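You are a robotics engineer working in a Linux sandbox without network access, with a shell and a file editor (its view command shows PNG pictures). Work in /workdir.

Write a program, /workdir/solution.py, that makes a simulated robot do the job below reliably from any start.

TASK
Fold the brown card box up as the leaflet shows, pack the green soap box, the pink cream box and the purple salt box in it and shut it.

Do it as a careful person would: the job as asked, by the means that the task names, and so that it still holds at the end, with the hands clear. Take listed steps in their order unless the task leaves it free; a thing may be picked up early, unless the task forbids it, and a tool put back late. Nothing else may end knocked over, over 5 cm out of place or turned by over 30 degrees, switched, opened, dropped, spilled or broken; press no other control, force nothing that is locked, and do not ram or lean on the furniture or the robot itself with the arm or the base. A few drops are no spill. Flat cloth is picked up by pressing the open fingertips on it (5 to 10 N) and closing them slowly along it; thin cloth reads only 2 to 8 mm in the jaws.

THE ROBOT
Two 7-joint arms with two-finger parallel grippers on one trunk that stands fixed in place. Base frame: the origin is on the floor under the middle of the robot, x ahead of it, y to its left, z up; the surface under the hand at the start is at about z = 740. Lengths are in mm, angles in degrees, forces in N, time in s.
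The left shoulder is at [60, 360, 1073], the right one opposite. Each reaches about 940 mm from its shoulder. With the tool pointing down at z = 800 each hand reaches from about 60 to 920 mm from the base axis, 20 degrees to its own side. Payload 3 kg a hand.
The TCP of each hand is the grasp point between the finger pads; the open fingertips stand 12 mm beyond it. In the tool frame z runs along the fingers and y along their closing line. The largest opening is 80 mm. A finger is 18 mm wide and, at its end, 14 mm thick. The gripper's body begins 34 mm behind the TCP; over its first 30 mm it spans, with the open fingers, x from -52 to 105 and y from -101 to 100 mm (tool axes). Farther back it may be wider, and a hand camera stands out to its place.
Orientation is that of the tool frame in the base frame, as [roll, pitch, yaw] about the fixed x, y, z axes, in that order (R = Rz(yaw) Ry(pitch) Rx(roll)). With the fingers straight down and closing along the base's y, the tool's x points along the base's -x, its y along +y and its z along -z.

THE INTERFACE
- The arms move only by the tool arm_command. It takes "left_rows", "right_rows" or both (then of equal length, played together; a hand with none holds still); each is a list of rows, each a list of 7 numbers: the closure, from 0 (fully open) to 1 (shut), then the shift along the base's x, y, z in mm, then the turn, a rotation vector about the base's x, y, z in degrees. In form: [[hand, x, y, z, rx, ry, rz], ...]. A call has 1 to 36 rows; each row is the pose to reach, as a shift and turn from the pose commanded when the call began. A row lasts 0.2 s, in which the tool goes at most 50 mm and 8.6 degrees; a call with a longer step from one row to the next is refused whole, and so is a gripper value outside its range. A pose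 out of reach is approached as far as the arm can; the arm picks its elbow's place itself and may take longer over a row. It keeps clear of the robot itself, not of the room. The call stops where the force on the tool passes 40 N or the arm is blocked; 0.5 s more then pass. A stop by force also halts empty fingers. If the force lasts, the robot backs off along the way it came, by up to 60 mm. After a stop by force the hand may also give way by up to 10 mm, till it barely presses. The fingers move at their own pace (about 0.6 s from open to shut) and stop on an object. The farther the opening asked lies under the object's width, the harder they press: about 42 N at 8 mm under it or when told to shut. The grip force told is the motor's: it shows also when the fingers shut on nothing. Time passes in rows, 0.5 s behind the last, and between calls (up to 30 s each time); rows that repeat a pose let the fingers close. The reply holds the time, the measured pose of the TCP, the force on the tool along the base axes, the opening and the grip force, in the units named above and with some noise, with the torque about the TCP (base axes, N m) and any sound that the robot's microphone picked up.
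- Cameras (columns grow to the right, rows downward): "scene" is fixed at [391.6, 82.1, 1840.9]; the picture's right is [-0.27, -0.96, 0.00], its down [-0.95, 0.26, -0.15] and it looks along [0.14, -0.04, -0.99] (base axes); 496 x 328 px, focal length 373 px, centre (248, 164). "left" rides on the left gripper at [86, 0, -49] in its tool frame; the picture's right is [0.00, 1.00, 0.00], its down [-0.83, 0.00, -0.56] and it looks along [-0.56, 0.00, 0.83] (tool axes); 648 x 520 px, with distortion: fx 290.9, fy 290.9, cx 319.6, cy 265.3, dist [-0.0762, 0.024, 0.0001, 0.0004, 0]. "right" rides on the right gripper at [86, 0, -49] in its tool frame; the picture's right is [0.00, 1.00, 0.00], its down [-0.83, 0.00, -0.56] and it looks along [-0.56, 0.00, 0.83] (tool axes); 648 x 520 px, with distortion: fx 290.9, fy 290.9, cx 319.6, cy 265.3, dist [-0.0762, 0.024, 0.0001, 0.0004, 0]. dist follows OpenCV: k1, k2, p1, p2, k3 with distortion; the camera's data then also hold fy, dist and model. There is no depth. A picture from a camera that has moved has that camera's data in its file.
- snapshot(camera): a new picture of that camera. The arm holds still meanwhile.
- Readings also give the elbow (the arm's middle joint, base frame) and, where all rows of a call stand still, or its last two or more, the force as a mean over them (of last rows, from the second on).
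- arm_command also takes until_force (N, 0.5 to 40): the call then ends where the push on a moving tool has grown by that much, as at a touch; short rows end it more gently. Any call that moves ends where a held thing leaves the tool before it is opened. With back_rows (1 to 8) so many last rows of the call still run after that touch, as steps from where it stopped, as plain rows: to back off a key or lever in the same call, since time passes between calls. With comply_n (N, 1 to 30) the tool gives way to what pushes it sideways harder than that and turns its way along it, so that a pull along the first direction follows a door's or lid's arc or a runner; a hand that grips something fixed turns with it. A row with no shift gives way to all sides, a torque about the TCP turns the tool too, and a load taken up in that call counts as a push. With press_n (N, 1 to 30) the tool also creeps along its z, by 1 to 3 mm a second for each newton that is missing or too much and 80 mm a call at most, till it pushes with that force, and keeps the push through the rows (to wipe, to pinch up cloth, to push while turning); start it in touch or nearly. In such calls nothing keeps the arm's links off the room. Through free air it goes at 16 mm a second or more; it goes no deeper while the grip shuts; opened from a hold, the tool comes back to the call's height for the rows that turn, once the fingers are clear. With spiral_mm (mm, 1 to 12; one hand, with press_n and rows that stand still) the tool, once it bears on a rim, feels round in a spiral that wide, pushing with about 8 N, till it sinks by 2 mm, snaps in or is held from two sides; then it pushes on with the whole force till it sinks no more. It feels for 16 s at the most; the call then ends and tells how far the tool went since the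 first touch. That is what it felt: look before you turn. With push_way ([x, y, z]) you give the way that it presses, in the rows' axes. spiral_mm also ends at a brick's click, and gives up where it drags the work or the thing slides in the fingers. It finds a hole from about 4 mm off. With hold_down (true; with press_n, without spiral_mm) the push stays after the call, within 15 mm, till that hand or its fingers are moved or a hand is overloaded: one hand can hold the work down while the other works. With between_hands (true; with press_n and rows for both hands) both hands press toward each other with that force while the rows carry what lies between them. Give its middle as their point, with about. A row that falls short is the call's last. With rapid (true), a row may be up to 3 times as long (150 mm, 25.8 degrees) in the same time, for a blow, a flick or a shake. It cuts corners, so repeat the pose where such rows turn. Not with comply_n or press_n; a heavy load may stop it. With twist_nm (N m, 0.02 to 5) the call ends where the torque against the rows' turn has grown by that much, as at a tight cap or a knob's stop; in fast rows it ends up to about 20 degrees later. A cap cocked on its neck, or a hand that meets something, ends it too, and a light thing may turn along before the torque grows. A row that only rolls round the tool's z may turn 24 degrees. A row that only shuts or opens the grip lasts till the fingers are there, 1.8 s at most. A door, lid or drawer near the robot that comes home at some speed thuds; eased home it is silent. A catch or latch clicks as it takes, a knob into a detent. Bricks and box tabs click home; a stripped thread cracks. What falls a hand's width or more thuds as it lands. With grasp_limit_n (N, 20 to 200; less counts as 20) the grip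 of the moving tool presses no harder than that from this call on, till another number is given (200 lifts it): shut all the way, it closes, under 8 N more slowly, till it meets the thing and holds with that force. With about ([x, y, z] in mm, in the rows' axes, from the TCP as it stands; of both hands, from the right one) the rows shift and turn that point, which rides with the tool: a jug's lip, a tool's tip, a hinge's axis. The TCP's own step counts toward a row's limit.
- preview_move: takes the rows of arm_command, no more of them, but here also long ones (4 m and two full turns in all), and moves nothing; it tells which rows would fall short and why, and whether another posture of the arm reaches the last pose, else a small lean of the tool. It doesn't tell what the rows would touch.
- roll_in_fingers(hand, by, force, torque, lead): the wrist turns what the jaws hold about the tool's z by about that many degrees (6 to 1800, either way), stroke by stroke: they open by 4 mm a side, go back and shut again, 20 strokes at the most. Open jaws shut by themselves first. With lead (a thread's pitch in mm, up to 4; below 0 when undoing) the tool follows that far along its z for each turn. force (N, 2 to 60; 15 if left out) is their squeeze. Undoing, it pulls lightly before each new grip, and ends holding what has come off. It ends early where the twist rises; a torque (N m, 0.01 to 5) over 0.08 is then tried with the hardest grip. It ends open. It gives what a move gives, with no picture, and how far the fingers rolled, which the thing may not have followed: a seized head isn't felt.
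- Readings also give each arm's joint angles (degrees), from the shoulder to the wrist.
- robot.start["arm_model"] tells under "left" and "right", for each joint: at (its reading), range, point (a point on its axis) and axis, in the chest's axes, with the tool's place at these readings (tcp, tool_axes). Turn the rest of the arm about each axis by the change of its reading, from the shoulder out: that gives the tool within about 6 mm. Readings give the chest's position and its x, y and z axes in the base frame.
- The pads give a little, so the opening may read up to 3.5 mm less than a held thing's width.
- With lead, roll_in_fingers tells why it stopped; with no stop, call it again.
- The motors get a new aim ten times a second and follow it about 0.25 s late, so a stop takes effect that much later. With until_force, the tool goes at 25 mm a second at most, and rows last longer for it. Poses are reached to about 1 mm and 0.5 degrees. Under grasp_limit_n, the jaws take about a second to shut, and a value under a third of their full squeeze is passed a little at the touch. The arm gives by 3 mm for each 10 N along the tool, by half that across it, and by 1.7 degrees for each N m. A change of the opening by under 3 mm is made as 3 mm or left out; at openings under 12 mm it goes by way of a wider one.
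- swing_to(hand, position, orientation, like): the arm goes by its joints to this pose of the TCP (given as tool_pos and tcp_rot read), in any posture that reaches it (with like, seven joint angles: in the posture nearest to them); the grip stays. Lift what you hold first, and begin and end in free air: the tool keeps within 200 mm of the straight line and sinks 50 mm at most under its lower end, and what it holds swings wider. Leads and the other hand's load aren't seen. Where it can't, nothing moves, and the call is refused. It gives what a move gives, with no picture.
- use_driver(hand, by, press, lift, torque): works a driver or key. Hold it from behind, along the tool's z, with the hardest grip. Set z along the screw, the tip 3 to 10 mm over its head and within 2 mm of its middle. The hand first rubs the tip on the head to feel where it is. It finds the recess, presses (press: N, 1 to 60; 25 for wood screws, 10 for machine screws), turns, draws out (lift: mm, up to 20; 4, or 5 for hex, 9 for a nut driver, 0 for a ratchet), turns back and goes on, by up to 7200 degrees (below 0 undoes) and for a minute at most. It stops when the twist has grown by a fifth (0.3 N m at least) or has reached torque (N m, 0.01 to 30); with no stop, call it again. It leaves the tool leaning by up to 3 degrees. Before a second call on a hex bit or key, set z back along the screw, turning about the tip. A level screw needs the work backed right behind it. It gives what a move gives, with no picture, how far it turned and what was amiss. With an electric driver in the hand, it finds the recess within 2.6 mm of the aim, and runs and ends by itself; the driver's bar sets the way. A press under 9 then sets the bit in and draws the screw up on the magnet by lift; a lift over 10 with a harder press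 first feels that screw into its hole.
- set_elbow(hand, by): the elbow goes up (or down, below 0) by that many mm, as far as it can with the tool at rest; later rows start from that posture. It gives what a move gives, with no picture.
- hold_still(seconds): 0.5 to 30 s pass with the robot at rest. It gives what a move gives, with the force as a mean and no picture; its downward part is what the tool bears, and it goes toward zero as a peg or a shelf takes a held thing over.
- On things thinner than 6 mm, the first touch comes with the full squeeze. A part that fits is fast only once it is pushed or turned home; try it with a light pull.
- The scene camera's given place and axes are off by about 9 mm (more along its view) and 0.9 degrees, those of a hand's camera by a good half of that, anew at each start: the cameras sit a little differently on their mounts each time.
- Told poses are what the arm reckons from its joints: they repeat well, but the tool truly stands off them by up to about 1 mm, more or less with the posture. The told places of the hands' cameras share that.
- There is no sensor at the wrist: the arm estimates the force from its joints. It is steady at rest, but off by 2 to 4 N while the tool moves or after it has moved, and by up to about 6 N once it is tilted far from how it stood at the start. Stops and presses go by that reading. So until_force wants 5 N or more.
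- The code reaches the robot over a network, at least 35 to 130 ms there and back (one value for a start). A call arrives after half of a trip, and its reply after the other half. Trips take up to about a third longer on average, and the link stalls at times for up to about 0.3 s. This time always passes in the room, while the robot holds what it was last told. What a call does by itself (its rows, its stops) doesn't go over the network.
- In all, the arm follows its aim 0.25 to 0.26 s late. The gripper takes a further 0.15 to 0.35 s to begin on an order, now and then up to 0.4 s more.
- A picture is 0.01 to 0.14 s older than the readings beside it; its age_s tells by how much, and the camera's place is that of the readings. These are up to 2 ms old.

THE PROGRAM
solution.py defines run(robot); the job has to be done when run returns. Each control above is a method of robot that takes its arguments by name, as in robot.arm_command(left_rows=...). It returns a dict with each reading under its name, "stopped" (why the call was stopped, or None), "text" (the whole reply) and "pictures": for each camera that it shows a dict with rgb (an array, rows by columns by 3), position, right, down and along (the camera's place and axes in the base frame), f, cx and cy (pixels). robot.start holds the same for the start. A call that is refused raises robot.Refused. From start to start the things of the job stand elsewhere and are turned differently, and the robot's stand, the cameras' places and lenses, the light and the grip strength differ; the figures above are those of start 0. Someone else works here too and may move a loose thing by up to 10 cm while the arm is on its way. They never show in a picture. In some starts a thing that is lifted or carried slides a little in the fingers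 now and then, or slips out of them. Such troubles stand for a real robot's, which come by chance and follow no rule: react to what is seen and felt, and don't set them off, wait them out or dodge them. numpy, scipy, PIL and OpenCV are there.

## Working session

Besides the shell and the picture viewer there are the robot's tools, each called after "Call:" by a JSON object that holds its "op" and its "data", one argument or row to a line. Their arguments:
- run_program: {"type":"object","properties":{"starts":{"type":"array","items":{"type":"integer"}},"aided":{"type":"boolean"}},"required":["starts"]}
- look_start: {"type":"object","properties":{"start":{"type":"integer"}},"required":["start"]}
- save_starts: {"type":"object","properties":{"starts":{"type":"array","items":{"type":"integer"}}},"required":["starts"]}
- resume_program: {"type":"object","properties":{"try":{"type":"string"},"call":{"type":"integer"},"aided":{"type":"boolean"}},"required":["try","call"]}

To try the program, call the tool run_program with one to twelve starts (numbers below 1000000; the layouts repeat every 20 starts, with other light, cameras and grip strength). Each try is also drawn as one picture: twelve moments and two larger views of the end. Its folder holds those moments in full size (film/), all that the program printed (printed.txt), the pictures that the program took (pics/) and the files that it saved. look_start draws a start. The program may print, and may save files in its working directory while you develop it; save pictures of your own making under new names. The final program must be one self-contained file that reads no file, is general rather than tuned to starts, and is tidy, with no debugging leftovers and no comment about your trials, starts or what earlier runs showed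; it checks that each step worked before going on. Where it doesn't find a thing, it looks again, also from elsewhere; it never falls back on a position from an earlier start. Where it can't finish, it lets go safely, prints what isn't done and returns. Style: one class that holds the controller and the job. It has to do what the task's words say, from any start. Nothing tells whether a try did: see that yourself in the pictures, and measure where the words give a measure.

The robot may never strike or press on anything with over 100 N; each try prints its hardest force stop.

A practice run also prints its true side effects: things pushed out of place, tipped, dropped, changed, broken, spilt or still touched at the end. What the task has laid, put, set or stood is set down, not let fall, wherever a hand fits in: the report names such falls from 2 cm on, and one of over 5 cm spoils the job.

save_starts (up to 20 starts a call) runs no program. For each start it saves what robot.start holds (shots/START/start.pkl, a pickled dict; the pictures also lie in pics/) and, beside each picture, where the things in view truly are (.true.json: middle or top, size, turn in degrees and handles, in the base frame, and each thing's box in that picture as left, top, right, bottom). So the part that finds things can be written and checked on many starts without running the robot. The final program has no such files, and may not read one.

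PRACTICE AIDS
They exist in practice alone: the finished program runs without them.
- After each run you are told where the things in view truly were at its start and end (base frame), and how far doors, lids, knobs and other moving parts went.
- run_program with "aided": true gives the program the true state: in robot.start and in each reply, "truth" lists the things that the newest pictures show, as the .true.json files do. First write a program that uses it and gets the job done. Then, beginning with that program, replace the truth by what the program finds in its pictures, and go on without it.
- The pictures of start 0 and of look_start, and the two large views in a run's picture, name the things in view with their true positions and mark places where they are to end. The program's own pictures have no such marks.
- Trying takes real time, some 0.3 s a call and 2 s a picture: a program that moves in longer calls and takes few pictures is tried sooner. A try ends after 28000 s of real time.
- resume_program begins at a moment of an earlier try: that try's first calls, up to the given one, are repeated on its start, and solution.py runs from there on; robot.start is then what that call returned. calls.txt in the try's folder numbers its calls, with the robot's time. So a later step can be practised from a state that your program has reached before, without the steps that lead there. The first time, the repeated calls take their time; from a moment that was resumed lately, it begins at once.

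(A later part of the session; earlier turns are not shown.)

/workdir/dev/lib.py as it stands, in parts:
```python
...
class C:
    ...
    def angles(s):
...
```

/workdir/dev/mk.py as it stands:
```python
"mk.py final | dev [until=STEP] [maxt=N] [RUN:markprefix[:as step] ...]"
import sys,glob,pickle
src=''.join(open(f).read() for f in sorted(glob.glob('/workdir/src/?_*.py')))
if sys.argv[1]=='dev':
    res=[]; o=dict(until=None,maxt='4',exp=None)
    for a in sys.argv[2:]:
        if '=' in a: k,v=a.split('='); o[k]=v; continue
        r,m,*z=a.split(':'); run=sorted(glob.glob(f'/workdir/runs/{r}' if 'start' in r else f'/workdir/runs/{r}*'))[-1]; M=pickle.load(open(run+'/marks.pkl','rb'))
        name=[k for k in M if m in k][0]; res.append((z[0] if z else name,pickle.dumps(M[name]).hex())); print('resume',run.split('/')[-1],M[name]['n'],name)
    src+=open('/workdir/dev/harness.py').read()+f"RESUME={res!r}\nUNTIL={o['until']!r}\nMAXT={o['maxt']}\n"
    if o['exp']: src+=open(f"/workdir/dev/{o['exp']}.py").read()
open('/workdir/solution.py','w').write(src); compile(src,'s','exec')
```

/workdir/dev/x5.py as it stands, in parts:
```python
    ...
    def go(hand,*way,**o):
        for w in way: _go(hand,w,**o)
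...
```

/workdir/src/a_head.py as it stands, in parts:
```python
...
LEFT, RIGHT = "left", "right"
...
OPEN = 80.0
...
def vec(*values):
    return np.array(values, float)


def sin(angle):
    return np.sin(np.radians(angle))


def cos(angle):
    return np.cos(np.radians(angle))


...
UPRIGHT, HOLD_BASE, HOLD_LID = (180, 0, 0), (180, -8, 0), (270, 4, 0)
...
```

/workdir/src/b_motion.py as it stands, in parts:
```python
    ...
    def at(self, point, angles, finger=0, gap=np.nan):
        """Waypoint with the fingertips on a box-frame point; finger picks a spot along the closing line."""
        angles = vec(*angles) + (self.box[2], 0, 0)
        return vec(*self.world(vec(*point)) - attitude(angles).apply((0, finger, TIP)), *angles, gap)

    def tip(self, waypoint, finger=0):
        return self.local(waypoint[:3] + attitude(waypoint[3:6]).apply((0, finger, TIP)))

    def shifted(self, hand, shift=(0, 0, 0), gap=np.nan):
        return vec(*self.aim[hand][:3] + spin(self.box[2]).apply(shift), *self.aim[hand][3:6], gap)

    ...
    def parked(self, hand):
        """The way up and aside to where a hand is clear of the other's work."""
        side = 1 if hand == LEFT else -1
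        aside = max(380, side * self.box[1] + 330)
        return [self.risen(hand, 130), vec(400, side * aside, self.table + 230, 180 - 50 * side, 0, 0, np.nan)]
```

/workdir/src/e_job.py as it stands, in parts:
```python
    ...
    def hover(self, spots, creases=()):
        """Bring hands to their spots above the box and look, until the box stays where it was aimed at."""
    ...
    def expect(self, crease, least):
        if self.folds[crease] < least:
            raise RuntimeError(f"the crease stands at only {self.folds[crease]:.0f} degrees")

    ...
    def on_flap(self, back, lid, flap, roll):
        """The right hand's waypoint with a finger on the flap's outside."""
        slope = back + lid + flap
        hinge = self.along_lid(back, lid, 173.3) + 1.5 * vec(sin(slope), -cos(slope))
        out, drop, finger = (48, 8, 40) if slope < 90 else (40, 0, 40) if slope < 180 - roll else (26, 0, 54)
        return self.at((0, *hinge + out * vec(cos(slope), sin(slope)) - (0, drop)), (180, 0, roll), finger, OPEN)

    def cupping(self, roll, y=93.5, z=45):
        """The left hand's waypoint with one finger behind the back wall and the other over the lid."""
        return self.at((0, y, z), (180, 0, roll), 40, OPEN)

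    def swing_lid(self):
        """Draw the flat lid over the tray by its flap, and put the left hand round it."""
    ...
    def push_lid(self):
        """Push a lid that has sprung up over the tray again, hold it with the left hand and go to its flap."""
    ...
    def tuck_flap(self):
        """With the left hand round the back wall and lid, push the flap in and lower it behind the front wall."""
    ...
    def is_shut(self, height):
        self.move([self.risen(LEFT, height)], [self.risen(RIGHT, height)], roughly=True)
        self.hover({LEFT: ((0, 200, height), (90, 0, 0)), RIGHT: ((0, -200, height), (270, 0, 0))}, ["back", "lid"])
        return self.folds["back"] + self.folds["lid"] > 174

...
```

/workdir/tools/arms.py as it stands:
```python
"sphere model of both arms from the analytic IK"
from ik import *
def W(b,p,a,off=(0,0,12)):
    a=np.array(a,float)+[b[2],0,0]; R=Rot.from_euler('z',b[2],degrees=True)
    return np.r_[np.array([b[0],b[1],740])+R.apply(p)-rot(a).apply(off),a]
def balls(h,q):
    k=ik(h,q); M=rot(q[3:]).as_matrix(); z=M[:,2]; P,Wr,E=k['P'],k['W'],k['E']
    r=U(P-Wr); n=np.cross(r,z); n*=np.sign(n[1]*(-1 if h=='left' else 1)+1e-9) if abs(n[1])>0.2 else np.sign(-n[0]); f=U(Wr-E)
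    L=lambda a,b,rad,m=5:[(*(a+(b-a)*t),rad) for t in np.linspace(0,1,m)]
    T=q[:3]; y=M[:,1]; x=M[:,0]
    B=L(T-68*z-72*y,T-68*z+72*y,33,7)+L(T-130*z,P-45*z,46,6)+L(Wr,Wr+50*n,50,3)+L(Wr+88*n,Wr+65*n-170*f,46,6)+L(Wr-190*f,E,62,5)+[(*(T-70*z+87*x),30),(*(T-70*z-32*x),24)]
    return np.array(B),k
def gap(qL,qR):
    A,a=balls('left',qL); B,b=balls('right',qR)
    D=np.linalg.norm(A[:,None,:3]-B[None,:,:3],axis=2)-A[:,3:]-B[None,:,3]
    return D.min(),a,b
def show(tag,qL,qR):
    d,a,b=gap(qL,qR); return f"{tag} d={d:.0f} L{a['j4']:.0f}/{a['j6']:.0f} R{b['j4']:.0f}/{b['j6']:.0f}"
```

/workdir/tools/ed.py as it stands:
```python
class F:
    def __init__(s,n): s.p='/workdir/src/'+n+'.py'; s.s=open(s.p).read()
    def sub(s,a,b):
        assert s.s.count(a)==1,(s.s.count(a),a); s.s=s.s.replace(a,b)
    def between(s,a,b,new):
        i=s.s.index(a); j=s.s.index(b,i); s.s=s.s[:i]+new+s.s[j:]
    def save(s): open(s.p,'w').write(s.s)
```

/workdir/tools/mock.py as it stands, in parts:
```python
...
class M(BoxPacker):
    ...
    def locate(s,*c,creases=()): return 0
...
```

```bash
cd /workdir; sed -n '/^341/,$p' runs/064_start79/log.txt | sed -E 's/(green|pink|purple)@[^ ]+//g' | cut -c1-210
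```

```text
341 [552] locate:479 snap right  top=87 front=90 inner=92
   LOCATE moved 23.4 440.4,-100.4,5.9 err 1.6,2.0,0.2 back 50/48 lid 44/46 0.5s
342 [556] push_lid:1125 L 0.4,342.5,144.0 F-2,-3,-1 g79.6 
343 [560] push_lid:1126 R -0.2,102.9,195.5 F-1,1,4 g79.6 
344 [561] push_lid:1129 R 0.0,78.0,193.5 F-2,1,2 g79.6 
345 [562] push_lid:1129 R -0.3,38.9,191.0 F-3,3,2 g79.6 lid=50 back=57 
346 [564] push_lid:1129 R -0.2,-0.6,181.0 F-2,1,4 g79.6 lid=56 
347 [565] push_lid:1129 R -0.6,-36.6,163.5 F0,3,3 g79.6 brown@443,-145,741,6,0    beF=92 beN=91 back=65 
348 [567] push_lid:1129 R 3.0,-65.2,149.1 F-2,11,33 g80.0 brown@450,-174,741,6,0    flap=84 wF=103 wN=104 sF=91 sN=91 beF=96 beN=95 
349 [568] push_lid:1129 R 3.6,-67.3,148.8 F-2,0,8 g79.6 brown@450,-176,741,6,0    flap=75 beF=100 beN=98 stopped in row 2 (right hand): the force on the tool passed its limit at 46 N (the readings are from afte
   TROUBLE a move was cut short (stopped in row 2 (right hand): the force on the tool passed its limit at 46 N (the readings are from after the stop); the commanded pose is now the measured one)
350 [568] run:1347 snap left
351 [568] run:1347 snap right
END sN=91 sF=91 beN=98 beF=100 front=90 top=87 inner=92 back=65 lid=56 wN=104 wF=104 flap=75
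```

```bash
cd /workdir/tools; cat > /tmp/e.py <<'EOF'
from ed import F
f=F('e_job')
f.between("    def push_lid(self):","    def tuck_flap(self):",'''    def push_lid(self):
        """Bring a lid that has sprung up over the tray again; its wings clear the ears only behind an upright wall."""
        self.go(RIGHT, *[self.at((0, y, z), (270, 35, 0), gap=0) for y, z in ((-150, 130), (-125, 45), (-103, 45))], step=25)
        self.go(LEFT, self.cupping(0, 380, 270), self.cupping(50, 330, 100), self.cupping(68, 250, 52), step=30)
        for y in (150,130,115,105,93):
            self.go(LEFT, self.cupping(68, y, 52), step=8)
        for r,z in ((55,49),(44,45),(38,45)):
            self.go(LEFT, self.cupping(r, 93, z), step=6, turn=4)
        self.folds.update(back=88, lid=62)
        self.go(RIGHT, self.shifted(RIGHT, (0, -70, 0)), self.at((0, -160, 140), (180, 0, -25), 54, OPEN))
        self.go(RIGHT, self.on_flap(88, 62, 20, -25), step=20)
        self.go(RIGHT, self.on_flap(88, 64, 72, -25), step=6)

''')
f.save()
EOF
PYTHONPATH=. python /tmp/e.py; cd ..; python dev/mk.py dev exp=x4 maxt=1 "056_start79:shut"; cd tools; python mock.py 0 2>&1 | tail -3
```

```text
resume 056_start79 311 shut the lid
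The box is folded, packed and shut.
045_start0 477 260
raise first side -4/341/692/128 | fold far front ear 7/443/677/125 | fold far back ear -34/431/603/129
```

Call:
{"op": "resume_program", "data": {
  "try": "056_start79",
  "call": 311,
  "aided": true
}}

```text
start 79: the program ran to its end; ended at 611 s after 63 calls; force stops 0; side effects: none; picture: runs/065_start79/film.png
truly, at the start (base frame, mm): brown card box middle [452.0, 136.0, 741.0], turned -2.0 degrees; green soap box middle [511.0, -344.0, 751.0], turned 150.0 degrees; brown card box inside top [453.0, 138.0, 743.0], turned -2.0 degrees; pink cream box middle [416.0, -308.0, 751.0], turned 109.0 degrees; purple salt box middle [530.0, -171.0, 751.0], turned -20.0 degrees; brown card box right side middle [568.0, 131.0, 741.0], turned to -0.0 degrees (shut 90.0, open 0.0); brown card box right back ear middle [573.0, 249.0, 741.0], turned to 0.0 degrees (shut 90.0, open 0.0); brown card box back wall middle [458.0, 257.0, 741.0], turned to -0.0 degrees (shut 90.0, open 0.0); leaflet middle [791.0, 249.0, 873.0], turned -110.0 degrees; brown card box right front ear middle [563.0, 14.0, 741.0], turned to -0.0 degrees (shut 90.0, open 0.0); brown card box front wall middle [447.0, 15.0, 741.0], turned to -0.0 degrees (shut 90.0, open 0.0); brown card box right lid wing middle [567.0, 371.0, 741.0], turned to 0.0 degrees (shut 90.0, open 0.0); brown card box left side middle [337.0, 141.0, 741.0], turned to -0.0 degrees (shut 90.0, open 0.0); brown card box wall top middle [446.0, -17.0, 741.0], turned to -0.0 degrees (shut 90.0, open 0.0); brown card box lid middle [462.0, 372.0, 741.0], turned to 0.0 degrees (shut 90.0, open 0.0); brown card box left back ear middle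 [342.0, 258.0, 741.0], turned to 0.0 degrees (shut 90.0, open 0.0)
truly, at the end (base frame, mm): brown card box wall top middle [447.0, -194.0, 800.0], turned to 87.4 degrees (shut 90.0, open 0.0); brown card box front wall middle [447.0, -197.0, 771.0], turned to 89.5 degrees (shut 90.0, open 0.0); brown card box inner wall middle [446.0, -190.0, 771.0], turned to 91.9 degrees (shut 90.0, open 0.0); brown card box left side middle [350.0, -116.0, 771.0], turned to 89.9 degrees (shut 90.0, open 0.0); brown card box lid middle [436.0, -99.0, 797.0], turned to 93.9 degrees (shut 90.0, open 0.0); brown card box left lid wing middle [358.0, -111.0, 774.0], turned to 99.4 degrees (shut 90.0, open 0.0); brown card box right side middle [522.0, -96.0, 771.0], turned to 90.0 degrees (shut 90.0, open 0.0); leaflet middle [799.0, 261.0, 873.0], turned -109.0 degrees; brown card box back wall middle [426.0, -14.0, 771.0], turned to 88.0 degrees (shut 90.0, open 0.0)
truly, parts that move: brown card box right side turns from 90 (shut) to 0 (open) degrees: -0 at the start, -0 to 90 on the way, 90 at the end; brown card box right back ear turns from 90 (shut) to 0 (open) degrees: 0 at the start, 0 to 90 on the way, 89.5 at the end; brown card box back wall turns from 90 (shut) to 0 (open) degrees: -0 at the start, -0.1 to 90.4 on the way, 88 at the end; brown card box right front ear turns from 90 (shut) to 0 (open) degrees: -0 at the start, -0 to -0 on the way, -0 at the end; brown card box front wall turns from 90 (shut) to 0 (open) degrees: -0 at the start, -0 to 89.5 on the way, 89.5 at the end; brown card box right lid wing turns from 90 (shut) to 0 (open) degrees: 0 at the start, 0 to 98.9 on the way, 98.4 at the end; brown card box left side turns from 90 (shut) to 0 (open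) degrees: -0 at the start, -0 to 89.9 on the way, 89.9 at the end; brown card box wall top turns from 90 (shut) to 0 (open) degrees: -0 at the start, -0 to 87.5 on the way, 87.4 at the end
Trouble trying to shut the lid: test.
The box is folded, packed and shut.
```

```bash
cd /workdir; sed -n '/^341/,$p' runs/065_start79/log.txt | sed -E 's/(green|pink|purple)@[^ ]+//g' | cut -c1-210
```

```text
341 [550] locate:479 snap right  top=88 front=90
   LOCATE moved 21.9 437.6,-103.2,6.5 err 1.8,1.6,0.4 back 50/48 lid 45/46 0.4s
342 [554] push_lid:1123 R 0.2,-102.7,44.4 F-2,-0,4 g0.0 
343 [559] push_lid:1124 L 0.2,281.5,116.3 F-2,-2,-2 g79.6 
344 [560] push_lid:1124 L 0.5,235.5,88.6 F-3,-2,-3 g79.6 
345 [563] push_lid:1126 L 0.3,135.5,88.3 F-3,-3,-3 g79.6 lid=48 back=51 
346 [564] push_lid:1126 L 0.8,114.7,88.9 F-3,-3,-2 g79.6 lid=51 back=58 
347 [565] push_lid:1126 L 0.1,100.4,88.7 F-3,-3,-4 g79.6 back=65 
348 [566] push_lid:1126 L 0.4,90.4,88.4 F-3,-2,-4 g79.6 lid=48 back=75 
349 [567] push_lid:1126 L 0.4,79.0,88.6 F-3,-1,-4 g79.6 back=87 
350 [568] push_lid:1128 L -0.0,70.5,81.1 F-3,-0,-2 g79.6 
351 [570] push_lid:1128 L 0.1,65.0,72.6 F-2,-0,-1 g79.6 lid=58 
352 [570] push_lid:1128 L 0.5,62.7,73.0 F-4,5,7 g79.6 back=90 flap=60 
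353 [574] push_lid:1130 R 0.6,-206.6,111.8 F-2,0,4 g80.0 back=87 lid=65 flap=52 
354 [575] push_lid:1130 R 0.2,-208.7,116.5 F-1,1,3 g80.0 
355 [576] push_lid:1131 R 0.1,-131.6,137.3 F0,1,2 g80.0 
356 [578] push_lid:1132 R -0.3,-128.2,100.7 F0,-2,4 g80.0 flap=63 lid=69 
357 [580] lower:1140 L 0.1,62.3,69.5 F-2,0,-2 g79.6 R -0.2,-129.1,85.9 F-1,1,2 g79.8 flap=75 lid=72 
358 [581] lower:1140 L 0.8,61.6,67.5 F-3,2,-1 g79.8 R 0.4,-121.8,75.6 F-2,-2,2 g79.6 flap=100 lid=74 
359 [583] lower:1140 L 0.5,57.3,60.1 F-1,1,0 g80.0 R 0.6,-127.3,46.7 F-2,-1,4 g79.6  lid=83 
360 [584] shut_lid:1170 R 0.3,-151.3,54.0 F-1,2,2 g80.0  flap=93 
361 [585] shut_lid:1171 R -0.6,-210.6,84.0 F-2,1,3 g80.0 
362 [587] shut_lid:1172 L 0.6,54.2,50.8 F-3,-2,0 g79.6 lid=94 flap=86 
363 [593] shut_lid:1173 
364 [596] shut_lid:1174 L 0.1,91.3,137.2 F-1,-1,-1 g79.6 
365 [597] is_shut:1152 L 0.8,91.4,169.5 F-3,-1,-1 g79.6 R 0.3,-211.3,169.2 F-1,1,1 g80.0 
366 [601] hover:639 L -0.1,200.2,169.5 F-1,-2,-1 g79.6 R 0.2,-199.7,169.5 F-2,1,2 g80.0 
367 [603] untwist:228 L 17.7,483.9,218.2 F-1,-1,-2 g79.6 
368 [604] untwist:230 
369 [608] hover:639 L 0.7,200.4,170.2 F-2,-1,-2 g79.6 R 0.4,-199.3,169.5 F-2,3,2 g80.0 
370 [608] locate:479 snap left inner=92
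371 [608] locate:479 snap right
   LOCATE moved 3.8 438.7,-106.8,6.7  back 83/88 lid 94/94 0.4s
372 [611] run:1251 L 19.3,488.9,218.2 F-1,-0,-1 g79.6 R -77.1,-322.9,217.7 F-2,1,2 g80.0 
373 [611] run:1341 snap left
374 [611] run:1341 snap right
END sN=90 sF=90 beN=90 beF=90 front=90 top=87 inner=92 back=88 lid=94 wN=99 wF=98 flap=86
```

```bash
cd /workdir/tools; cat > /tmp/e.py <<'EOF'
from ed import F
f=F('e_job')
f.between("    @staticmethod\n    def along_lid","    def cupping(self",'''    def on_flap(self, back, lid, flap, roll):
        """The right hand's waypoint with a finger on the flap's outside, for the given crease angles."""
        slope = back + lid + flap
        hinge = vec(91.5, 1.5) + 58.2 * vec(cos(back), sin(back)) + 173.3 * vec(cos(back + lid), sin(back + lid))
        hinge += 1.5 * vec(sin(slope), -cos(slope))
        out, drop, finger = (48, 8, 40) if slope < 90 else (40, 0, 40) if slope < 180 - roll else (26, 0, 54)
        return self.at((0, *hinge + out * vec(cos(slope), sin(slope)) - (0, drop)), (180, 0, roll), finger, OPEN)

''')
f.between("    def swing_lid(self):","    def tuck_flap(self):",'''    def swing_lid(self):
        """Draw the flat lid over the tray by its flap, and put the left hand round it."""
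        self.go(LEFT, *self.parked(LEFT))
        self.hover({RIGHT: ((0, 250, 170), (200, 0, 0), 0, OPEN)}, ["back"])
        y, z = self.tip(self.on_flap(0, 0, self.folds["flap"], 0), 40)[1:] + (12, 0)
        self.go(RIGHT, self.at((0, y, z + 70), UPRIGHT, 40, OPEN), self.at((0, y, z), UPRIGHT, 40))
        way = [(0, 0, 56, 0), (0, 0, 66, 0), (3, 10, 66, 0), (12, 18, 64, 0), (25, 28, 62, 0), (38, 38, 61, 0),
               (50, 47, 60, 0), (62, 55, 60, -10), (74, 62, 60, -20), (84, 67, 62, -25)]
        self.go(RIGHT, *[self.on_flap(*angles) for angles in way], step=12)
        self.folds.update(back=86, lid=61, flap=86)
        self.go(LEFT, self.at((0, 240, 170), (150, 0, 0), gap=OPEN))
        self.locate(LEFT, creases=["back", "lid"])
        self.expect("back", 70)
        self.go(LEFT, self.cupping(20, 230, 130), self.cupping(44, 130, 60), self.cupping(44, 110, 45), step=30)
        self.go(LEFT, self.cupping(42), step=6)

    def push_lid(self):
        """Bring a lid that has sprung up over the tray again, back wall first, so that the wings clear the ears."""
        backstop = (-150, 130), (-125, 45), (-103, 45)
        self.go(RIGHT, *[self.at((0, y, z), (270, 35, 0), gap=0) for y, z in backstop], step=25)
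        self.go(LEFT, self.cupping(0, 380, 270), self.cupping(50, 330, 100), self.cupping(68, 250, 52), step=30)
        self.go(LEFT, self.cupping(68, z=52), self.cupping(55, z=49), self.cupping(42), step=8, turn=4)
        self.folds.update(back=88, lid=62)
        self.go(RIGHT, self.shifted(RIGHT, (0, -70, 0)), self.at((0, -160, 140), (180, 0, -25), 54, OPEN))
        self.go(RIGHT, self.on_flap(88, 62, 20, -25), step=20)
        self.go(RIGHT, self.on_flap(88, 64, 72, -25), step=6)

''')
f.between('''        if self.folds["lid"] > 15:''','''        self.tuck_flap()''','''        if self.folds["back"] + self.folds["lid"] > 25:
            self.push_lid()
        else:
            self.swing_lid()
''')
f.save()
EOF
PYTHONPATH=. python /tmp/e.py; cd ..; for f in runs/0{49,51,52,56}*/log.txt; do grep -A60 -e '--- shut' $f | grep LOCATE | tail -1 | grep -oE 'back [-0-9]+/(8|9)[0-9] lid [0-9]+/9[0-9]' | awk '{split($2,a,"/");split($4,b,"/"); printf "%d ", a[1]+b[1]}'; done; echo; for f in runs/0{49,51,52,56}*/log.txt; do grep -A12 -e '--- shut' $f | grep LOCATE | head -1 | grep -oE 'back [-0-9]+/[-0-9]+' | awk '{printf "%s ", $2}'; done
```

```text
177 178 185 178 178 178 192 178 191 176 196 178 192 179 178 176 177 196 193 191 178 195 191 177 190 178 190 193 191 178 
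-0/0 0/0 -0/0 0/0 0/0 0/0 -0/0 -0/0 0/0 0/0 -0/0 0/0 0/0 0/0 0/0 0/0 0/0 -0/0 0/0 0/0 -0/0 -0/0 -0/0 -0/0 0/0 1/0 -0/0 0/0 -0/0 0/0 0/0 
```

```bash
cd /workdir; sed -i 's/self.folds\["lid"\] > 174/self.folds["lid"] > 172/' src/e_job.py; python dev/mk.py dev maxt=7; cd tools; python mock.py 0 19 2>&1 | tail -4
```

```text
raise first side -4/341/692/128 | fold far front ear 7/443/677/125 | fold far back ear -34/431/603/129
The box is folded, packed and shut.
045_start19 478 262
raise second side -3/385/593/32 | fold far front ear -7/385/607/49 | fold near front ea -13/327/552/150 | fold near back ear 9/265/489/110 | fold far back ear -24/333/489/30
```

Call:
{"op": "run_program", "data": {
  "starts": [102,104,105,106,111,112,115,118,119,113,103,117],
  "aided": true
}}

```text
start 102: the program ran to its end; ended at 540 s after 331 calls; force stops 0; side effects: none; picture: runs/066_start102/film.png
truly, at the start (base frame, mm): brown card box middle [515.0, 122.0, 741.0], turned 6.0 degrees; green soap box middle [447.0, -246.0, 751.0], turned -50.0 degrees; brown card box inside top [515.0, 124.0, 743.0], turned 6.0 degrees; pink cream box middle [549.0, -190.0, 751.0], turned 133.0 degrees; purple salt box middle [701.0, -127.0, 751.0], turned -135.0 degrees; brown card box right back ear middle [617.0, 252.0, 741.0], turned to 0.0 degrees (shut 90.0, open 0.0); brown card box back wall middle [502.0, 243.0, 741.0], turned to -0.0 degrees (shut 90.0, open 0.0); brown card box right lid wing middle [593.0, 372.0, 741.0], turned to 0.0 degrees (shut 90.0, open 0.0); brown card box right side middle [630.0, 135.0, 741.0], turned to -0.0 degrees (shut 90.0, open 0.0); brown card box lid middle [489.0, 357.0, 741.0], turned to 0.0 degrees (shut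 90.0, open 0.0); leaflet middle [912.0, 251.0, 873.0], turned -105.0 degrees; brown card box inner wall middle [535.0, -61.0, 741.0], turned to -0.0 degrees (shut 90.0, open 0.0); brown card box left back ear middle [387.0, 227.0, 741.0], turned to 0.0 degrees (shut 90.0, open 0.0); brown card box right front ear middle [643.0, 18.0, 741.0], turned to -0.0 degrees (shut 90.0, open 0.0); brown card box left lid wing middle [384.0, 349.0, 741.0], turned to 0.0 degrees (shut 90.0, open 0.0); brown card box lid flap middle [476.0, 467.0, 741.0], turned to 0.0 degrees (shut 90.0, open 0.0)
truly, at the end (base frame, mm): brown card box wall top middle [542.0, -212.0, 800.0], turned to 85.9 degrees (shut 90.0, open 0.0); brown card box front wall middle [542.0, -215.0, 771.0], turned to 89.5 degrees (shut 90.0, open 0.0); brown card box inner wall middle [542.0, -208.0, 771.0], turned to 93.4 degrees (shut 90.0, open 0.0); brown card box left side middle [453.0, -126.0, 771.0], turned to 89.8 degrees (shut 90.0, open 0.0); brown card box left lid wing middle [461.0, -121.0, 773.0], turned to 98.4 degrees (shut 90.0, open 0.0); brown card box lid middle [540.0, -117.0, 796.0], turned to 94.2 degrees (shut 90.0, open 0.0); brown card box right side middle [626.0, -122.0, 771.0], turned to 90.1 degrees (shut 90.0, open 0.0)
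truly, parts that move: brown card box right back ear turns from 90 (shut) to 0 (open) degrees: 0 at the start, -67 to 157.1 on the way, 89.5 at the end; brown card box back wall turns from 90 (shut) to 0 (open) degrees: -0 at the start, -0.1 to 88.4 on the way, 88 at the end; brown card box right lid wing turns from 90 (shut) to 0 (open) degrees: 0 at the start, 0 to 165.3 on the way, 98 at the end; brown card box right side turns from 90 (shut) to 0 (open) degrees: -0 at the start, -0 to 157.8 on the way, 90.1 at the end; brown card box lid turns from 90 (shut) to 0 (open) degrees: 0 at the start, -2.6 to 94.2 on the way, 94.2 at the end; brown card box inner wall turns from 90 (shut) to 0 (open) degrees: -0 at the start, -1 to 108.3 on the way, 93.4 at the end; brown card box left back ear turns from 90 (shut) to 0 (open) degrees: 0 at the start, -64 to 160.2 on the way, 89.5 at the end; brown card box right front ear turns from 90 (shut) to 0 (open) degrees: -0 at the start, -67.7 to 151.1 on the way, 89.6 at the end
The box is folded, packed and shut.

start 104: the program ran to its end; ended at 563 s after 345 calls; force stops 0; side effects: none; picture: runs/066_start104/film.png
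truly, at the start (base frame, mm): brown card box middle [514.0, 197.0, 741.0], turned -2.0 degrees; green soap box middle [382.0, -138.0, 751.0], turned -79.0 degrees; brown card box inside top [515.0, 198.0, 743.0], turned -2.0 degrees; pink cream box middle [592.0, -130.0, 751.0], turned 94.0 degrees; purple salt box middle [754.0, -129.0, 751.0], turned 71.0 degrees; brown card box back wall middle [520.0, 317.0, 741.0], turned to -0.0 degrees (shut 90.0, open 0.0); brown card box right side middle [630.0, 192.0, 741.0], turned to -0.0 degrees (shut 90.0, open 0.0); brown card box right back ear middle [635.0, 309.0, 741.0], turned to 0.0 degrees (shut 90.0, open 0.0); brown card box left side middle [399.0, 202.0, 741.0], turned to 0.0 degrees (shut 90.0, open 0.0); brown card box left back ear middle [404.0, 319.0, 741.0], turned to 0.0 degrees (shut 90.0, open 0.0); brown card box front wall middle [509.0, 76.0, 741.0], turned to -0.0 degrees (shut 90.0, open 0.0); brown card box lid middle [524.0, 433.0, 741.0], turned to 0.0 degrees (shut 90.0, open 0.0); brown card box right front ear middle [625.0, 74.0, 741.0], turned to -0.0 degrees (shut 90.0, open 0.0); brown card box right lid wing middle [629.0, 432.0, 741.0], turned to 0.0 degrees (shut 90.0, open 0.0); brown card box wall top middle [508.0, 44.0, 741.0], turned to -0.0 degrees (shut 90.0, open 0.0); brown card box left front ear middle [394.0, 84.0, 741.0], turned to -0.0 degrees (shut 90.0, open 0.0)
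truly, at the end (base frame, mm): brown card box wall top middle [530.0, -255.0, 800.0], turned to 86.1 degrees (shut 90.0, open 0.0); brown card box front wall middle [530.0, -258.0, 771.0], turned to 89.5 degrees (shut 90.0, open 0.0); brown card box inner wall middle [531.0, -251.0, 771.0], turned to 93.2 degrees (shut 90.0, open 0.0); brown card box left side middle [450.0, -160.0, 771.0], turned to 90.0 degrees (shut 90.0, open 0.0); brown card box left lid wing middle [459.0, -157.0, 774.0], turned to 99.4 degrees (shut 90.0, open 0.0); brown card box lid middle [537.0, -159.0, 797.0], turned to 93.8 degrees (shut 90.0, open 0.0); small drawer middle [452.0, -850.0, 759.0], turned -90.0 degrees; brown card box right side middle [623.0, -172.0, 771.0], turned to 90.1 degrees (shut 90.0, open 0.0)
truly, parts that move: brown card box back wall turns from 90 (shut) to 0 (open) degrees: -0 at the start, -0.3 to 89.1 on the way, 88 at the end; brown card box right side turns from 90 (shut) to 0 (open) degrees: -0 at the start, -0 to 157.8 on the way, 90.1 at the end; brown card box right back ear turns from 90 (shut) to 0 (open) degrees: 0 at the start, -67.1 to 162.1 on the way, 89.5 at the end; brown card box left side turns from 90 (shut) to 0 (open) degrees: 0 at the start, 0 to 157.1 on the way, 90 at the end; brown card box left back ear turns from 90 (shut) to 0 (open) degrees: 0 at the start, -65.4 to 157.2 on the way, 89.5 at the end; brown card box front wall turns from 90 (shut) to 0 (open) degrees: -0 at the start, -0 to 90.6 on the way, 89.5 at the end; brown card box lid turns from 90 (shut) to 0 (open) degrees: 0 at the start, -2.6 to 93.8 on the way, 93.8 at the end; brown card box right front ear turns from 90 (shut) to 0 (open) degrees: -0 at the start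, -67.4 to 150.8 on the way, 89.6 at the end
The box is folded, packed and shut.

start 105: the program ran to its end; ended at 540 s after 345 calls; force stops 0; side effects: none; picture: runs/066_start105/film.png
truly, at the start (base frame, mm): brown card box middle [593.0, -9.0, 741.0], turned -20.0 degrees; green soap box middle [531.0, -321.0, 751.0], turned -174.0 degrees; brown card box inside top [594.0, -7.0, 743.0], turned -20.0 degrees; pink cream box middle [676.0, -299.0, 751.0], turned 20.0 degrees; purple salt box middle [436.0, -312.0, 751.0], turned -125.0 degrees; brown card box right back ear middle [742.0, 61.0, 741.0], turned to 0.0 degrees (shut 90.0, open 0.0); brown card box right side middle [702.0, -49.0, 741.0], turned to -0.0 degrees (shut 90.0, open 0.0); brown card box back wall middle [635.0, 105.0, 741.0], turned to -0.0 degrees (shut 90.0, open 0.0); brown card box right lid wing middle [775.0, 180.0, 741.0], turned to 0.0 degrees (shut 90.0, open 0.0); brown card box lid middle [675.0, 213.0, 741.0], turned to 0.0 degrees (shut 90.0, open 0.0); brown card box right front ear middle [660.0, -159.0, 741.0], turned to -0.0 degrees (shut 90.0, open 0.0); brown card box left back ear middle [526.0, 142.0, 741.0], turned to 0.0 degrees (shut 90.0, open 0.0); brown card box left side middle [485.0, 32.0, 741.0], turned to 0.0 degrees (shut 90.0, open 0.0); brown card box front wall middle [551.0, -122.0, 741.0], turned to -0.0 degrees (shut 90.0, open 0.0); leaflet middle [974.0, 23.0, 873.0], turned -91.0 degrees; brown card box wall top middle [540.0, -152.0, 741.0], turned to -0.0 degrees (shut 90.0, open 0.0)
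truly, at the end (base frame, mm): brown card box middle [551.0, -146.0, 741.0], turned 2.0 degrees; brown card box wall top middle [553.0, -235.0, 800.0], turned to 85.1 degrees (shut 90.0, open 0.0); brown card box front wall middle [553.0, -238.0, 771.0], turned to 89.5 degrees (shut 90.0, open 0.0); brown card box inner wall middle [553.0, -231.0, 771.0], turned to 94.2 degrees (shut 90.0, open 0.0); brown card box left side middle [464.0, -148.0, 771.0], turned to 89.8 degrees (shut 90.0, open 0.0); brown card box lid middle [551.0, -139.0, 796.0], turned to 94.2 degrees (shut 90.0, open 0.0)
truly, parts that move: brown card box right back ear turns from 90 (shut) to 0 (open) degrees: 0 at the start, -67.2 to 157.7 on the way, 89.5 at the end; brown card box right side turns from 90 (shut) to 0 (open) degrees: -0 at the start, -0 to 158.1 on the way, 90 at the end; brown card box back wall turns from 90 (shut) to 0 (open) degrees: -0 at the start, -0.2 to 89.8 on the way, 88 at the end; brown card box right lid wing turns from 90 (shut) to 0 (open) degrees: 0 at the start, 0 to 166.8 on the way, 98.9 at the end; brown card box lid turns from 90 (shut) to 0 (open) degrees: 0 at the start, -2.6 to 94.2 on the way, 94.2 at the end; brown card box right front ear turns from 90 (shut) to 0 (open) degrees: -0 at the start, -68.8 to 150.7 on the way, 89.6 at the end; brown card box left back ear turns from 90 (shut) to 0 (open) degrees: 0 at the start, -66.7 to 159.9 on the way, 89.5 at the end; brown card box left side turns from 90 (shut) to 0 (open) degrees: 0 at the start, 0 to 157.5 on the way, 89.8 at the end
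green soap box: a move was cut short (stopped in row 8 (right hand): the held thing left the tool; the commanded pose is now the measured one)
The box is folded, packed and shut.

start 106: the program ran to its end; ended at 554 s after 356 calls; force stops 0; side effects: none; picture: runs/066_start106/film.png
truly, at the start (base frame, mm): brown card box middle [516.0, 198.0, 741.0], turned 16.0 degrees; green soap box middle [432.0, -163.0, 751.0], turned -105.0 degrees; brown card box inside top [516.0, 199.0, 743.0], turned 16.0 degrees; pink cream box middle [581.0, -196.0, 751.0], turned 94.0 degrees; purple salt box middle [582.0, -52.0, 751.0], turned 177.0 degrees; brown card box back wall middle [482.0, 314.0, 741.0], turned to -0.0 degrees (shut 90.0, open 0.0); brown card box right back ear middle [594.0, 343.0, 741.0], turned to 0.0 degrees (shut 90.0, open 0.0); brown card box right side middle [627.0, 230.0, 741.0], turned to -0.0 degrees (shut 90.0, open 0.0); brown card box left back ear middle [372.0, 278.0, 741.0], turned to 0.0 degrees (shut 90.0, open 0.0); brown card box lid middle [450.0, 424.0, 741.0], turned to 0.0 degrees (shut 90.0, open 0.0); brown card box right lid wing middle [550.0, 457.0, 741.0], turned to 0.0 degrees (shut 90.0, open 0.0); brown card box left side middle [405.0, 165.0, 741.0], turned to 0.0 degrees (shut 90.0, open 0.0); brown card box front wall middle [550.0, 82.0, 741.0], turned to -0.0 degrees (shut 90.0, open 0.0); brown card box left lid wing middle [349.0, 399.0, 741.0], turned to 0.0 degrees (shut 90.0, open 0.0); brown card box inner wall middle [568.0, 20.0, 741.0], turned to -0.0 degrees (shut 90.0, open 0.0); brown card box right front ear middle [660.0, 117.0, 741.0], turned to -0.0 degrees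 (shut 90.0, open 0.0)
truly, at the end (base frame, mm): brown card box wall top middle [553.0, -233.0, 800.0], turned to 87.3 degrees (shut 90.0, open 0.0); brown card box front wall middle [553.0, -236.0, 771.0], turned to 89.5 degrees (shut 90.0, open 0.0); brown card box inner wall middle [553.0, -229.0, 771.0], turned to 92.0 degrees (shut 90.0, open 0.0); brown card box left side middle [465.0, -146.0, 771.0], turned to 89.9 degrees (shut 90.0, open 0.0); brown card box left lid wing middle [472.0, -142.0, 773.0], turned to 98.0 degrees (shut 90.0, open 0.0); brown card box lid middle [551.0, -137.0, 796.0], turned to 94.2 degrees (shut 90.0, open 0.0)
truly, parts that move: brown card box back wall turns from 90 (shut) to 0 (open) degrees: -0 at the start, -0.2 to 89.5 on the way, 88 at the end; brown card box right back ear turns from 90 (shut) to 0 (open) degrees: 0 at the start, -65.7 to 159.7 on the way, 89.5 at the end; brown card box right side turns from 90 (shut) to 0 (open) degrees: -0 at the start, -0 to 157.6 on the way, 90.1 at the end; brown card box left back ear turns from 90 (shut) to 0 (open) degrees: 0 at the start, -64.7 to 156.6 on the way, 89.5 at the end; brown card box lid turns from 90 (shut) to 0 (open) degrees: 0 at the start, -2.5 to 94.2 on the way, 94.2 at the end; brown card box right lid wing turns from 90 (shut) to 0 (open) degrees: 0 at the start, 0 to 166.9 on the way, 98.5 at the end; brown card box left side turns from 90 (shut) to 0 (open) degrees: 0 at the start, 0 to 156.9 on the way, 89.9 at the end; brown card box front wall turns from 90 (shut) to 0 (open) degrees: -0 at the start, -0 to 90.5 on the way, 89.5 at the end
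The box is folded, packed and shut.

start 111: the program ran to its end; ended at 536 s after 340 calls; force stops 0; side effects: none; picture: runs/066_start111/film.png
truly, at the start (base frame, mm): brown card box middle [508.0, 233.0, 741.0], turned 6.0 degrees; green soap box middle [409.0, -63.0, 751.0], turned -112.0 degrees; brown card box inside top [507.0, 235.0, 743.0], turned 6.0 degrees; pink cream box middle [529.0, -86.0, 751.0], turned 118.0 degrees; purple salt box middle [649.0, -87.0, 751.0], turned 112.0 degrees; brown card box back wall middle [495.0, 354.0, 741.0], turned to -0.0 degrees (shut 90.0, open 0.0); brown card box left back ear middle [380.0, 338.0, 741.0], turned to 0.0 degrees (shut 90.0, open 0.0); brown card box left side middle [393.0, 221.0, 741.0], turned to 0.0 degrees (shut 90.0, open 0.0); brown card box right back ear middle [610.0, 363.0, 741.0], turned to 0.0 degrees (shut 90.0, open 0.0); brown card box right side middle [623.0, 246.0, 741.0], turned to -0.0 degrees (shut 90.0, open 0.0); brown card box lid middle [482.0, 468.0, 741.0], turned to 0.0 degrees (shut 90.0, open 0.0); brown card box left lid wing middle [377.0, 461.0, 741.0], turned to 0.0 degrees (shut 90.0, open 0.0); leaflet middle [763.0, 292.0, 873.0], turned -82.0 degrees; brown card box right lid wing middle [586.0, 483.0, 741.0], turned to 0.0 degrees (shut 90.0, open 0.0); brown card box front wall middle [521.0, 113.0, 741.0], turned to -0.0 degrees (shut 90.0, open 0.0); brown card box left front ear middle [405.0, 104.0, 741.0], turned to -0.0 degrees (shut 90.0, open 0.0)
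truly, at the end (base frame, mm): brown card box wall top middle [455.0, -233.0, 800.0], turned to 85.5 degrees (shut 90.0, open 0.0); brown card box front wall middle [455.0, -236.0, 771.0], turned to 89.5 degrees (shut 90.0, open 0.0); brown card box inner wall middle [454.0, -229.0, 771.0], turned to 93.8 degrees (shut 90.0, open 0.0); brown card box left side middle [359.0, -154.0, 771.0], turned to 89.9 degrees (shut 90.0, open 0.0); brown card box lid middle [445.0, -138.0, 796.0], turned to 94.2 degrees (shut 90.0, open 0.0); brown card box left lid wing middle [366.0, -149.0, 773.0], turned to 97.5 degrees (shut 90.0, open 0.0); leaflet middle [763.0, 292.0, 873.0], turned -82.0 degrees; stepped wall panel middle [571.0, -792.0, 789.0], turned -90.0 degrees; brown card box right side middle [532.0, -136.0, 771.0], turned to 90.0 degrees (shut 90.0, open 0.0)
truly, parts that move: brown card box back wall turns from 90 (shut) to 0 (open) degrees: -0 at the start, -0.3 to 90.3 on the way, 88 at the end; brown card box left back ear turns from 90 (shut) to 0 (open) degrees: 0 at the start, -65.6 to 159.5 on the way, 89.5 at the end; brown card box left side turns from 90 (shut) to 0 (open) degrees: 0 at the start, 0 to 157.1 on the way, 89.9 at the end; brown card box right back ear turns from 90 (shut) to 0 (open) degrees: 0 at the start, -66.2 to 159.3 on the way, 89.5 at the end; brown card box right side turns from 90 (shut) to 0 (open) degrees: -0 at the start, -0 to 157.8 on the way, 90 at the end; brown card box lid turns from 90 (shut) to 0 (open) degrees: 0 at the start, -2.5 to 94.2 on the way, 94.2 at the end; brown card box left lid wing turns from 90 (shut) to 0 (open) degrees: 0 at the start, 0 to 164.7 on the way, 97.5 at the end; brown card box right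 lid wing turns from 90 (shut) to 0 (open) degrees: 0 at the start, 0 to 166.6 on the way, 98.6 at the end
The box is folded, packed and shut.

start 112: the program ran to its end; ended at 583 s after 353 calls; force stops 0; side effects: none; picture: runs/066_start112/film.png
truly, at the start (base frame, mm): brown card box middle [501.0, 162.0, 741.0], turned -10.0 degrees; green soap box middle [637.0, -131.0, 751.0], turned 108.0 degrees; brown card box inside top [501.0, 164.0, 743.0], turned -10.0 degrees; pink cream box middle [499.0, -241.0, 751.0], turned 34.0 degrees; purple salt box middle [432.0, -141.0, 751.0], turned -98.0 degrees; brown card box back wall middle [522.0, 281.0, 741.0], turned to -0.0 degrees (shut 90.0, open 0.0); brown card box left back ear middle [408.0, 298.0, 741.0], turned to 0.0 degrees (shut 90.0, open 0.0); brown card box left side middle [387.0, 182.0, 741.0], turned to -0.0 degrees (shut 90.0, open 0.0); brown card box right back ear middle [635.0, 258.0, 741.0], turned to 0.0 degrees (shut 90.0, open 0.0); brown card box right side middle [615.0, 142.0, 741.0], turned to -0.0 degrees (shut 90.0, open 0.0); brown card box lid middle [542.0, 395.0, 741.0], turned to 0.0 degrees (shut 90.0, open 0.0); brown card box front wall middle [480.0, 43.0, 741.0], turned to -0.0 degrees (shut 90.0, open 0.0); brown card box left lid wing middle [440.0, 417.0, 741.0], turned to 0.0 degrees (shut 90.0, open 0.0); brown card box right lid wing middle [646.0, 380.0, 741.0], turned to 0.0 degrees (shut 90.0, open 0.0); brown card box left front ear middle [366.0, 67.0, 741.0], turned to -0.0 degrees (shut 90.0, open 0.0); brown card box wall top middle [474.0, 11.0, 741.0], turned to -0.0 degrees (shut 90.0, open 0.0)
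truly, at the end (base frame, mm): brown card box wall top middle [551.0, -235.0, 800.0], turned to 85.5 degrees (shut 90.0, open 0.0); brown card box front wall middle [551.0, -238.0, 771.0], turned to 89.5 degrees (shut 90.0, open 0.0); brown card box inner wall middle [551.0, -231.0, 771.0], turned to 93.8 degrees (shut 90.0, open 0.0); brown card box lid flap middle [550.0, -227.0, 769.0], turned to 86.0 degrees (shut 90.0, open 0.0); brown card box left side middle [462.0, -149.0, 771.0], turned to 89.9 degrees (shut 90.0, open 0.0); brown card box lid middle [548.0, -140.0, 797.0], turned to 93.9 degrees (shut 90.0, open 0.0)
truly, parts that move: brown card box back wall turns from 90 (shut) to 0 (open) degrees: -0 at the start, -0.1 to 88.5 on the way, 88 at the end; brown card box left back ear turns from 90 (shut) to 0 (open) degrees: 0 at the start, -66.4 to 157.4 on the way, 89.5 at the end; brown card box left side turns from 90 (shut) to 0 (open) degrees: -0 at the start, -0 to 157.4 on the way, 89.9 at the end; brown card box right back ear turns from 90 (shut) to 0 (open) degrees: 0 at the start, -66.5 to 159.5 on the way, 89.5 at the end; brown card box right side turns from 90 (shut) to 0 (open) degrees: -0 at the start, -0 to 157.8 on the way, 89.9 at the end; brown card box lid turns from 90 (shut) to 0 (open) degrees: 0 at the start, -2.6 to 93.9 on the way, 93.9 at the end; brown card box front wall turns from 90 (shut) to 0 (open) degrees: -0 at the start, -0 to 90.5 on the way, 89.5 at the end; brown card box left lid wing turns from 90 (shut) to 0 (open) degrees: 0 at the start, 0 to 167.1 on the way, 99.2 at the end
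Trouble trying to fold the near wing: the crease stands at only 11 degrees.
The box is folded, packed and shut.

start 115: the program ran to its end; ended at 560 s after 358 calls; force stops 1, the hardest at 40 N; side effects: none; picture: runs/066_start115/film.png
truly, at the start (base frame, mm): brown card box middle [584.0, 67.0, 741.0], turned 1.0 degrees; green soap box middle [480.0, -239.0, 751.0], turned 173.0 degrees; brown card box inside top [584.0, 69.0, 743.0], turned 1.0 degrees; pink cream box middle [620.0, -201.0, 751.0], turned 9.0 degrees; purple salt box middle [636.0, -338.0, 751.0], turned -67.0 degrees; brown card box right back ear middle [697.0, 187.0, 741.0], turned to 0.0 degrees (shut 90.0, open 0.0); brown card box back wall middle [582.0, 188.0, 741.0], turned to -0.0 degrees (shut 90.0, open 0.0); brown card box right side middle [700.0, 69.0, 741.0], turned to -0.0 degrees (shut 90.0, open 0.0); brown card box right lid wing middle [685.0, 309.0, 741.0], turned to 0.0 degrees (shut 90.0, open 0.0); brown card box lid middle [580.0, 303.0, 741.0], turned to 0.0 degrees (shut 90.0, open 0.0); leaflet middle [875.0, 302.0, 873.0], turned -96.0 degrees; brown card box left back ear middle [466.0, 183.0, 741.0], turned to 0.0 degrees (shut 90.0, open 0.0); brown card box left lid wing middle [475.0, 305.0, 741.0], turned to 0.0 degrees (shut 90.0, open 0.0); brown card box left side middle [468.0, 65.0, 741.0], turned to 0.0 degrees (shut 90.0, open 0.0); brown card box lid flap middle [578.0, 414.0, 741.0], turned to 0.0 degrees (shut 90.0, open 0.0); brown card box inner wall middle [587.0, -118.0, 741.0], turned to -0.0 degrees (shut 90.0, open 0.0)
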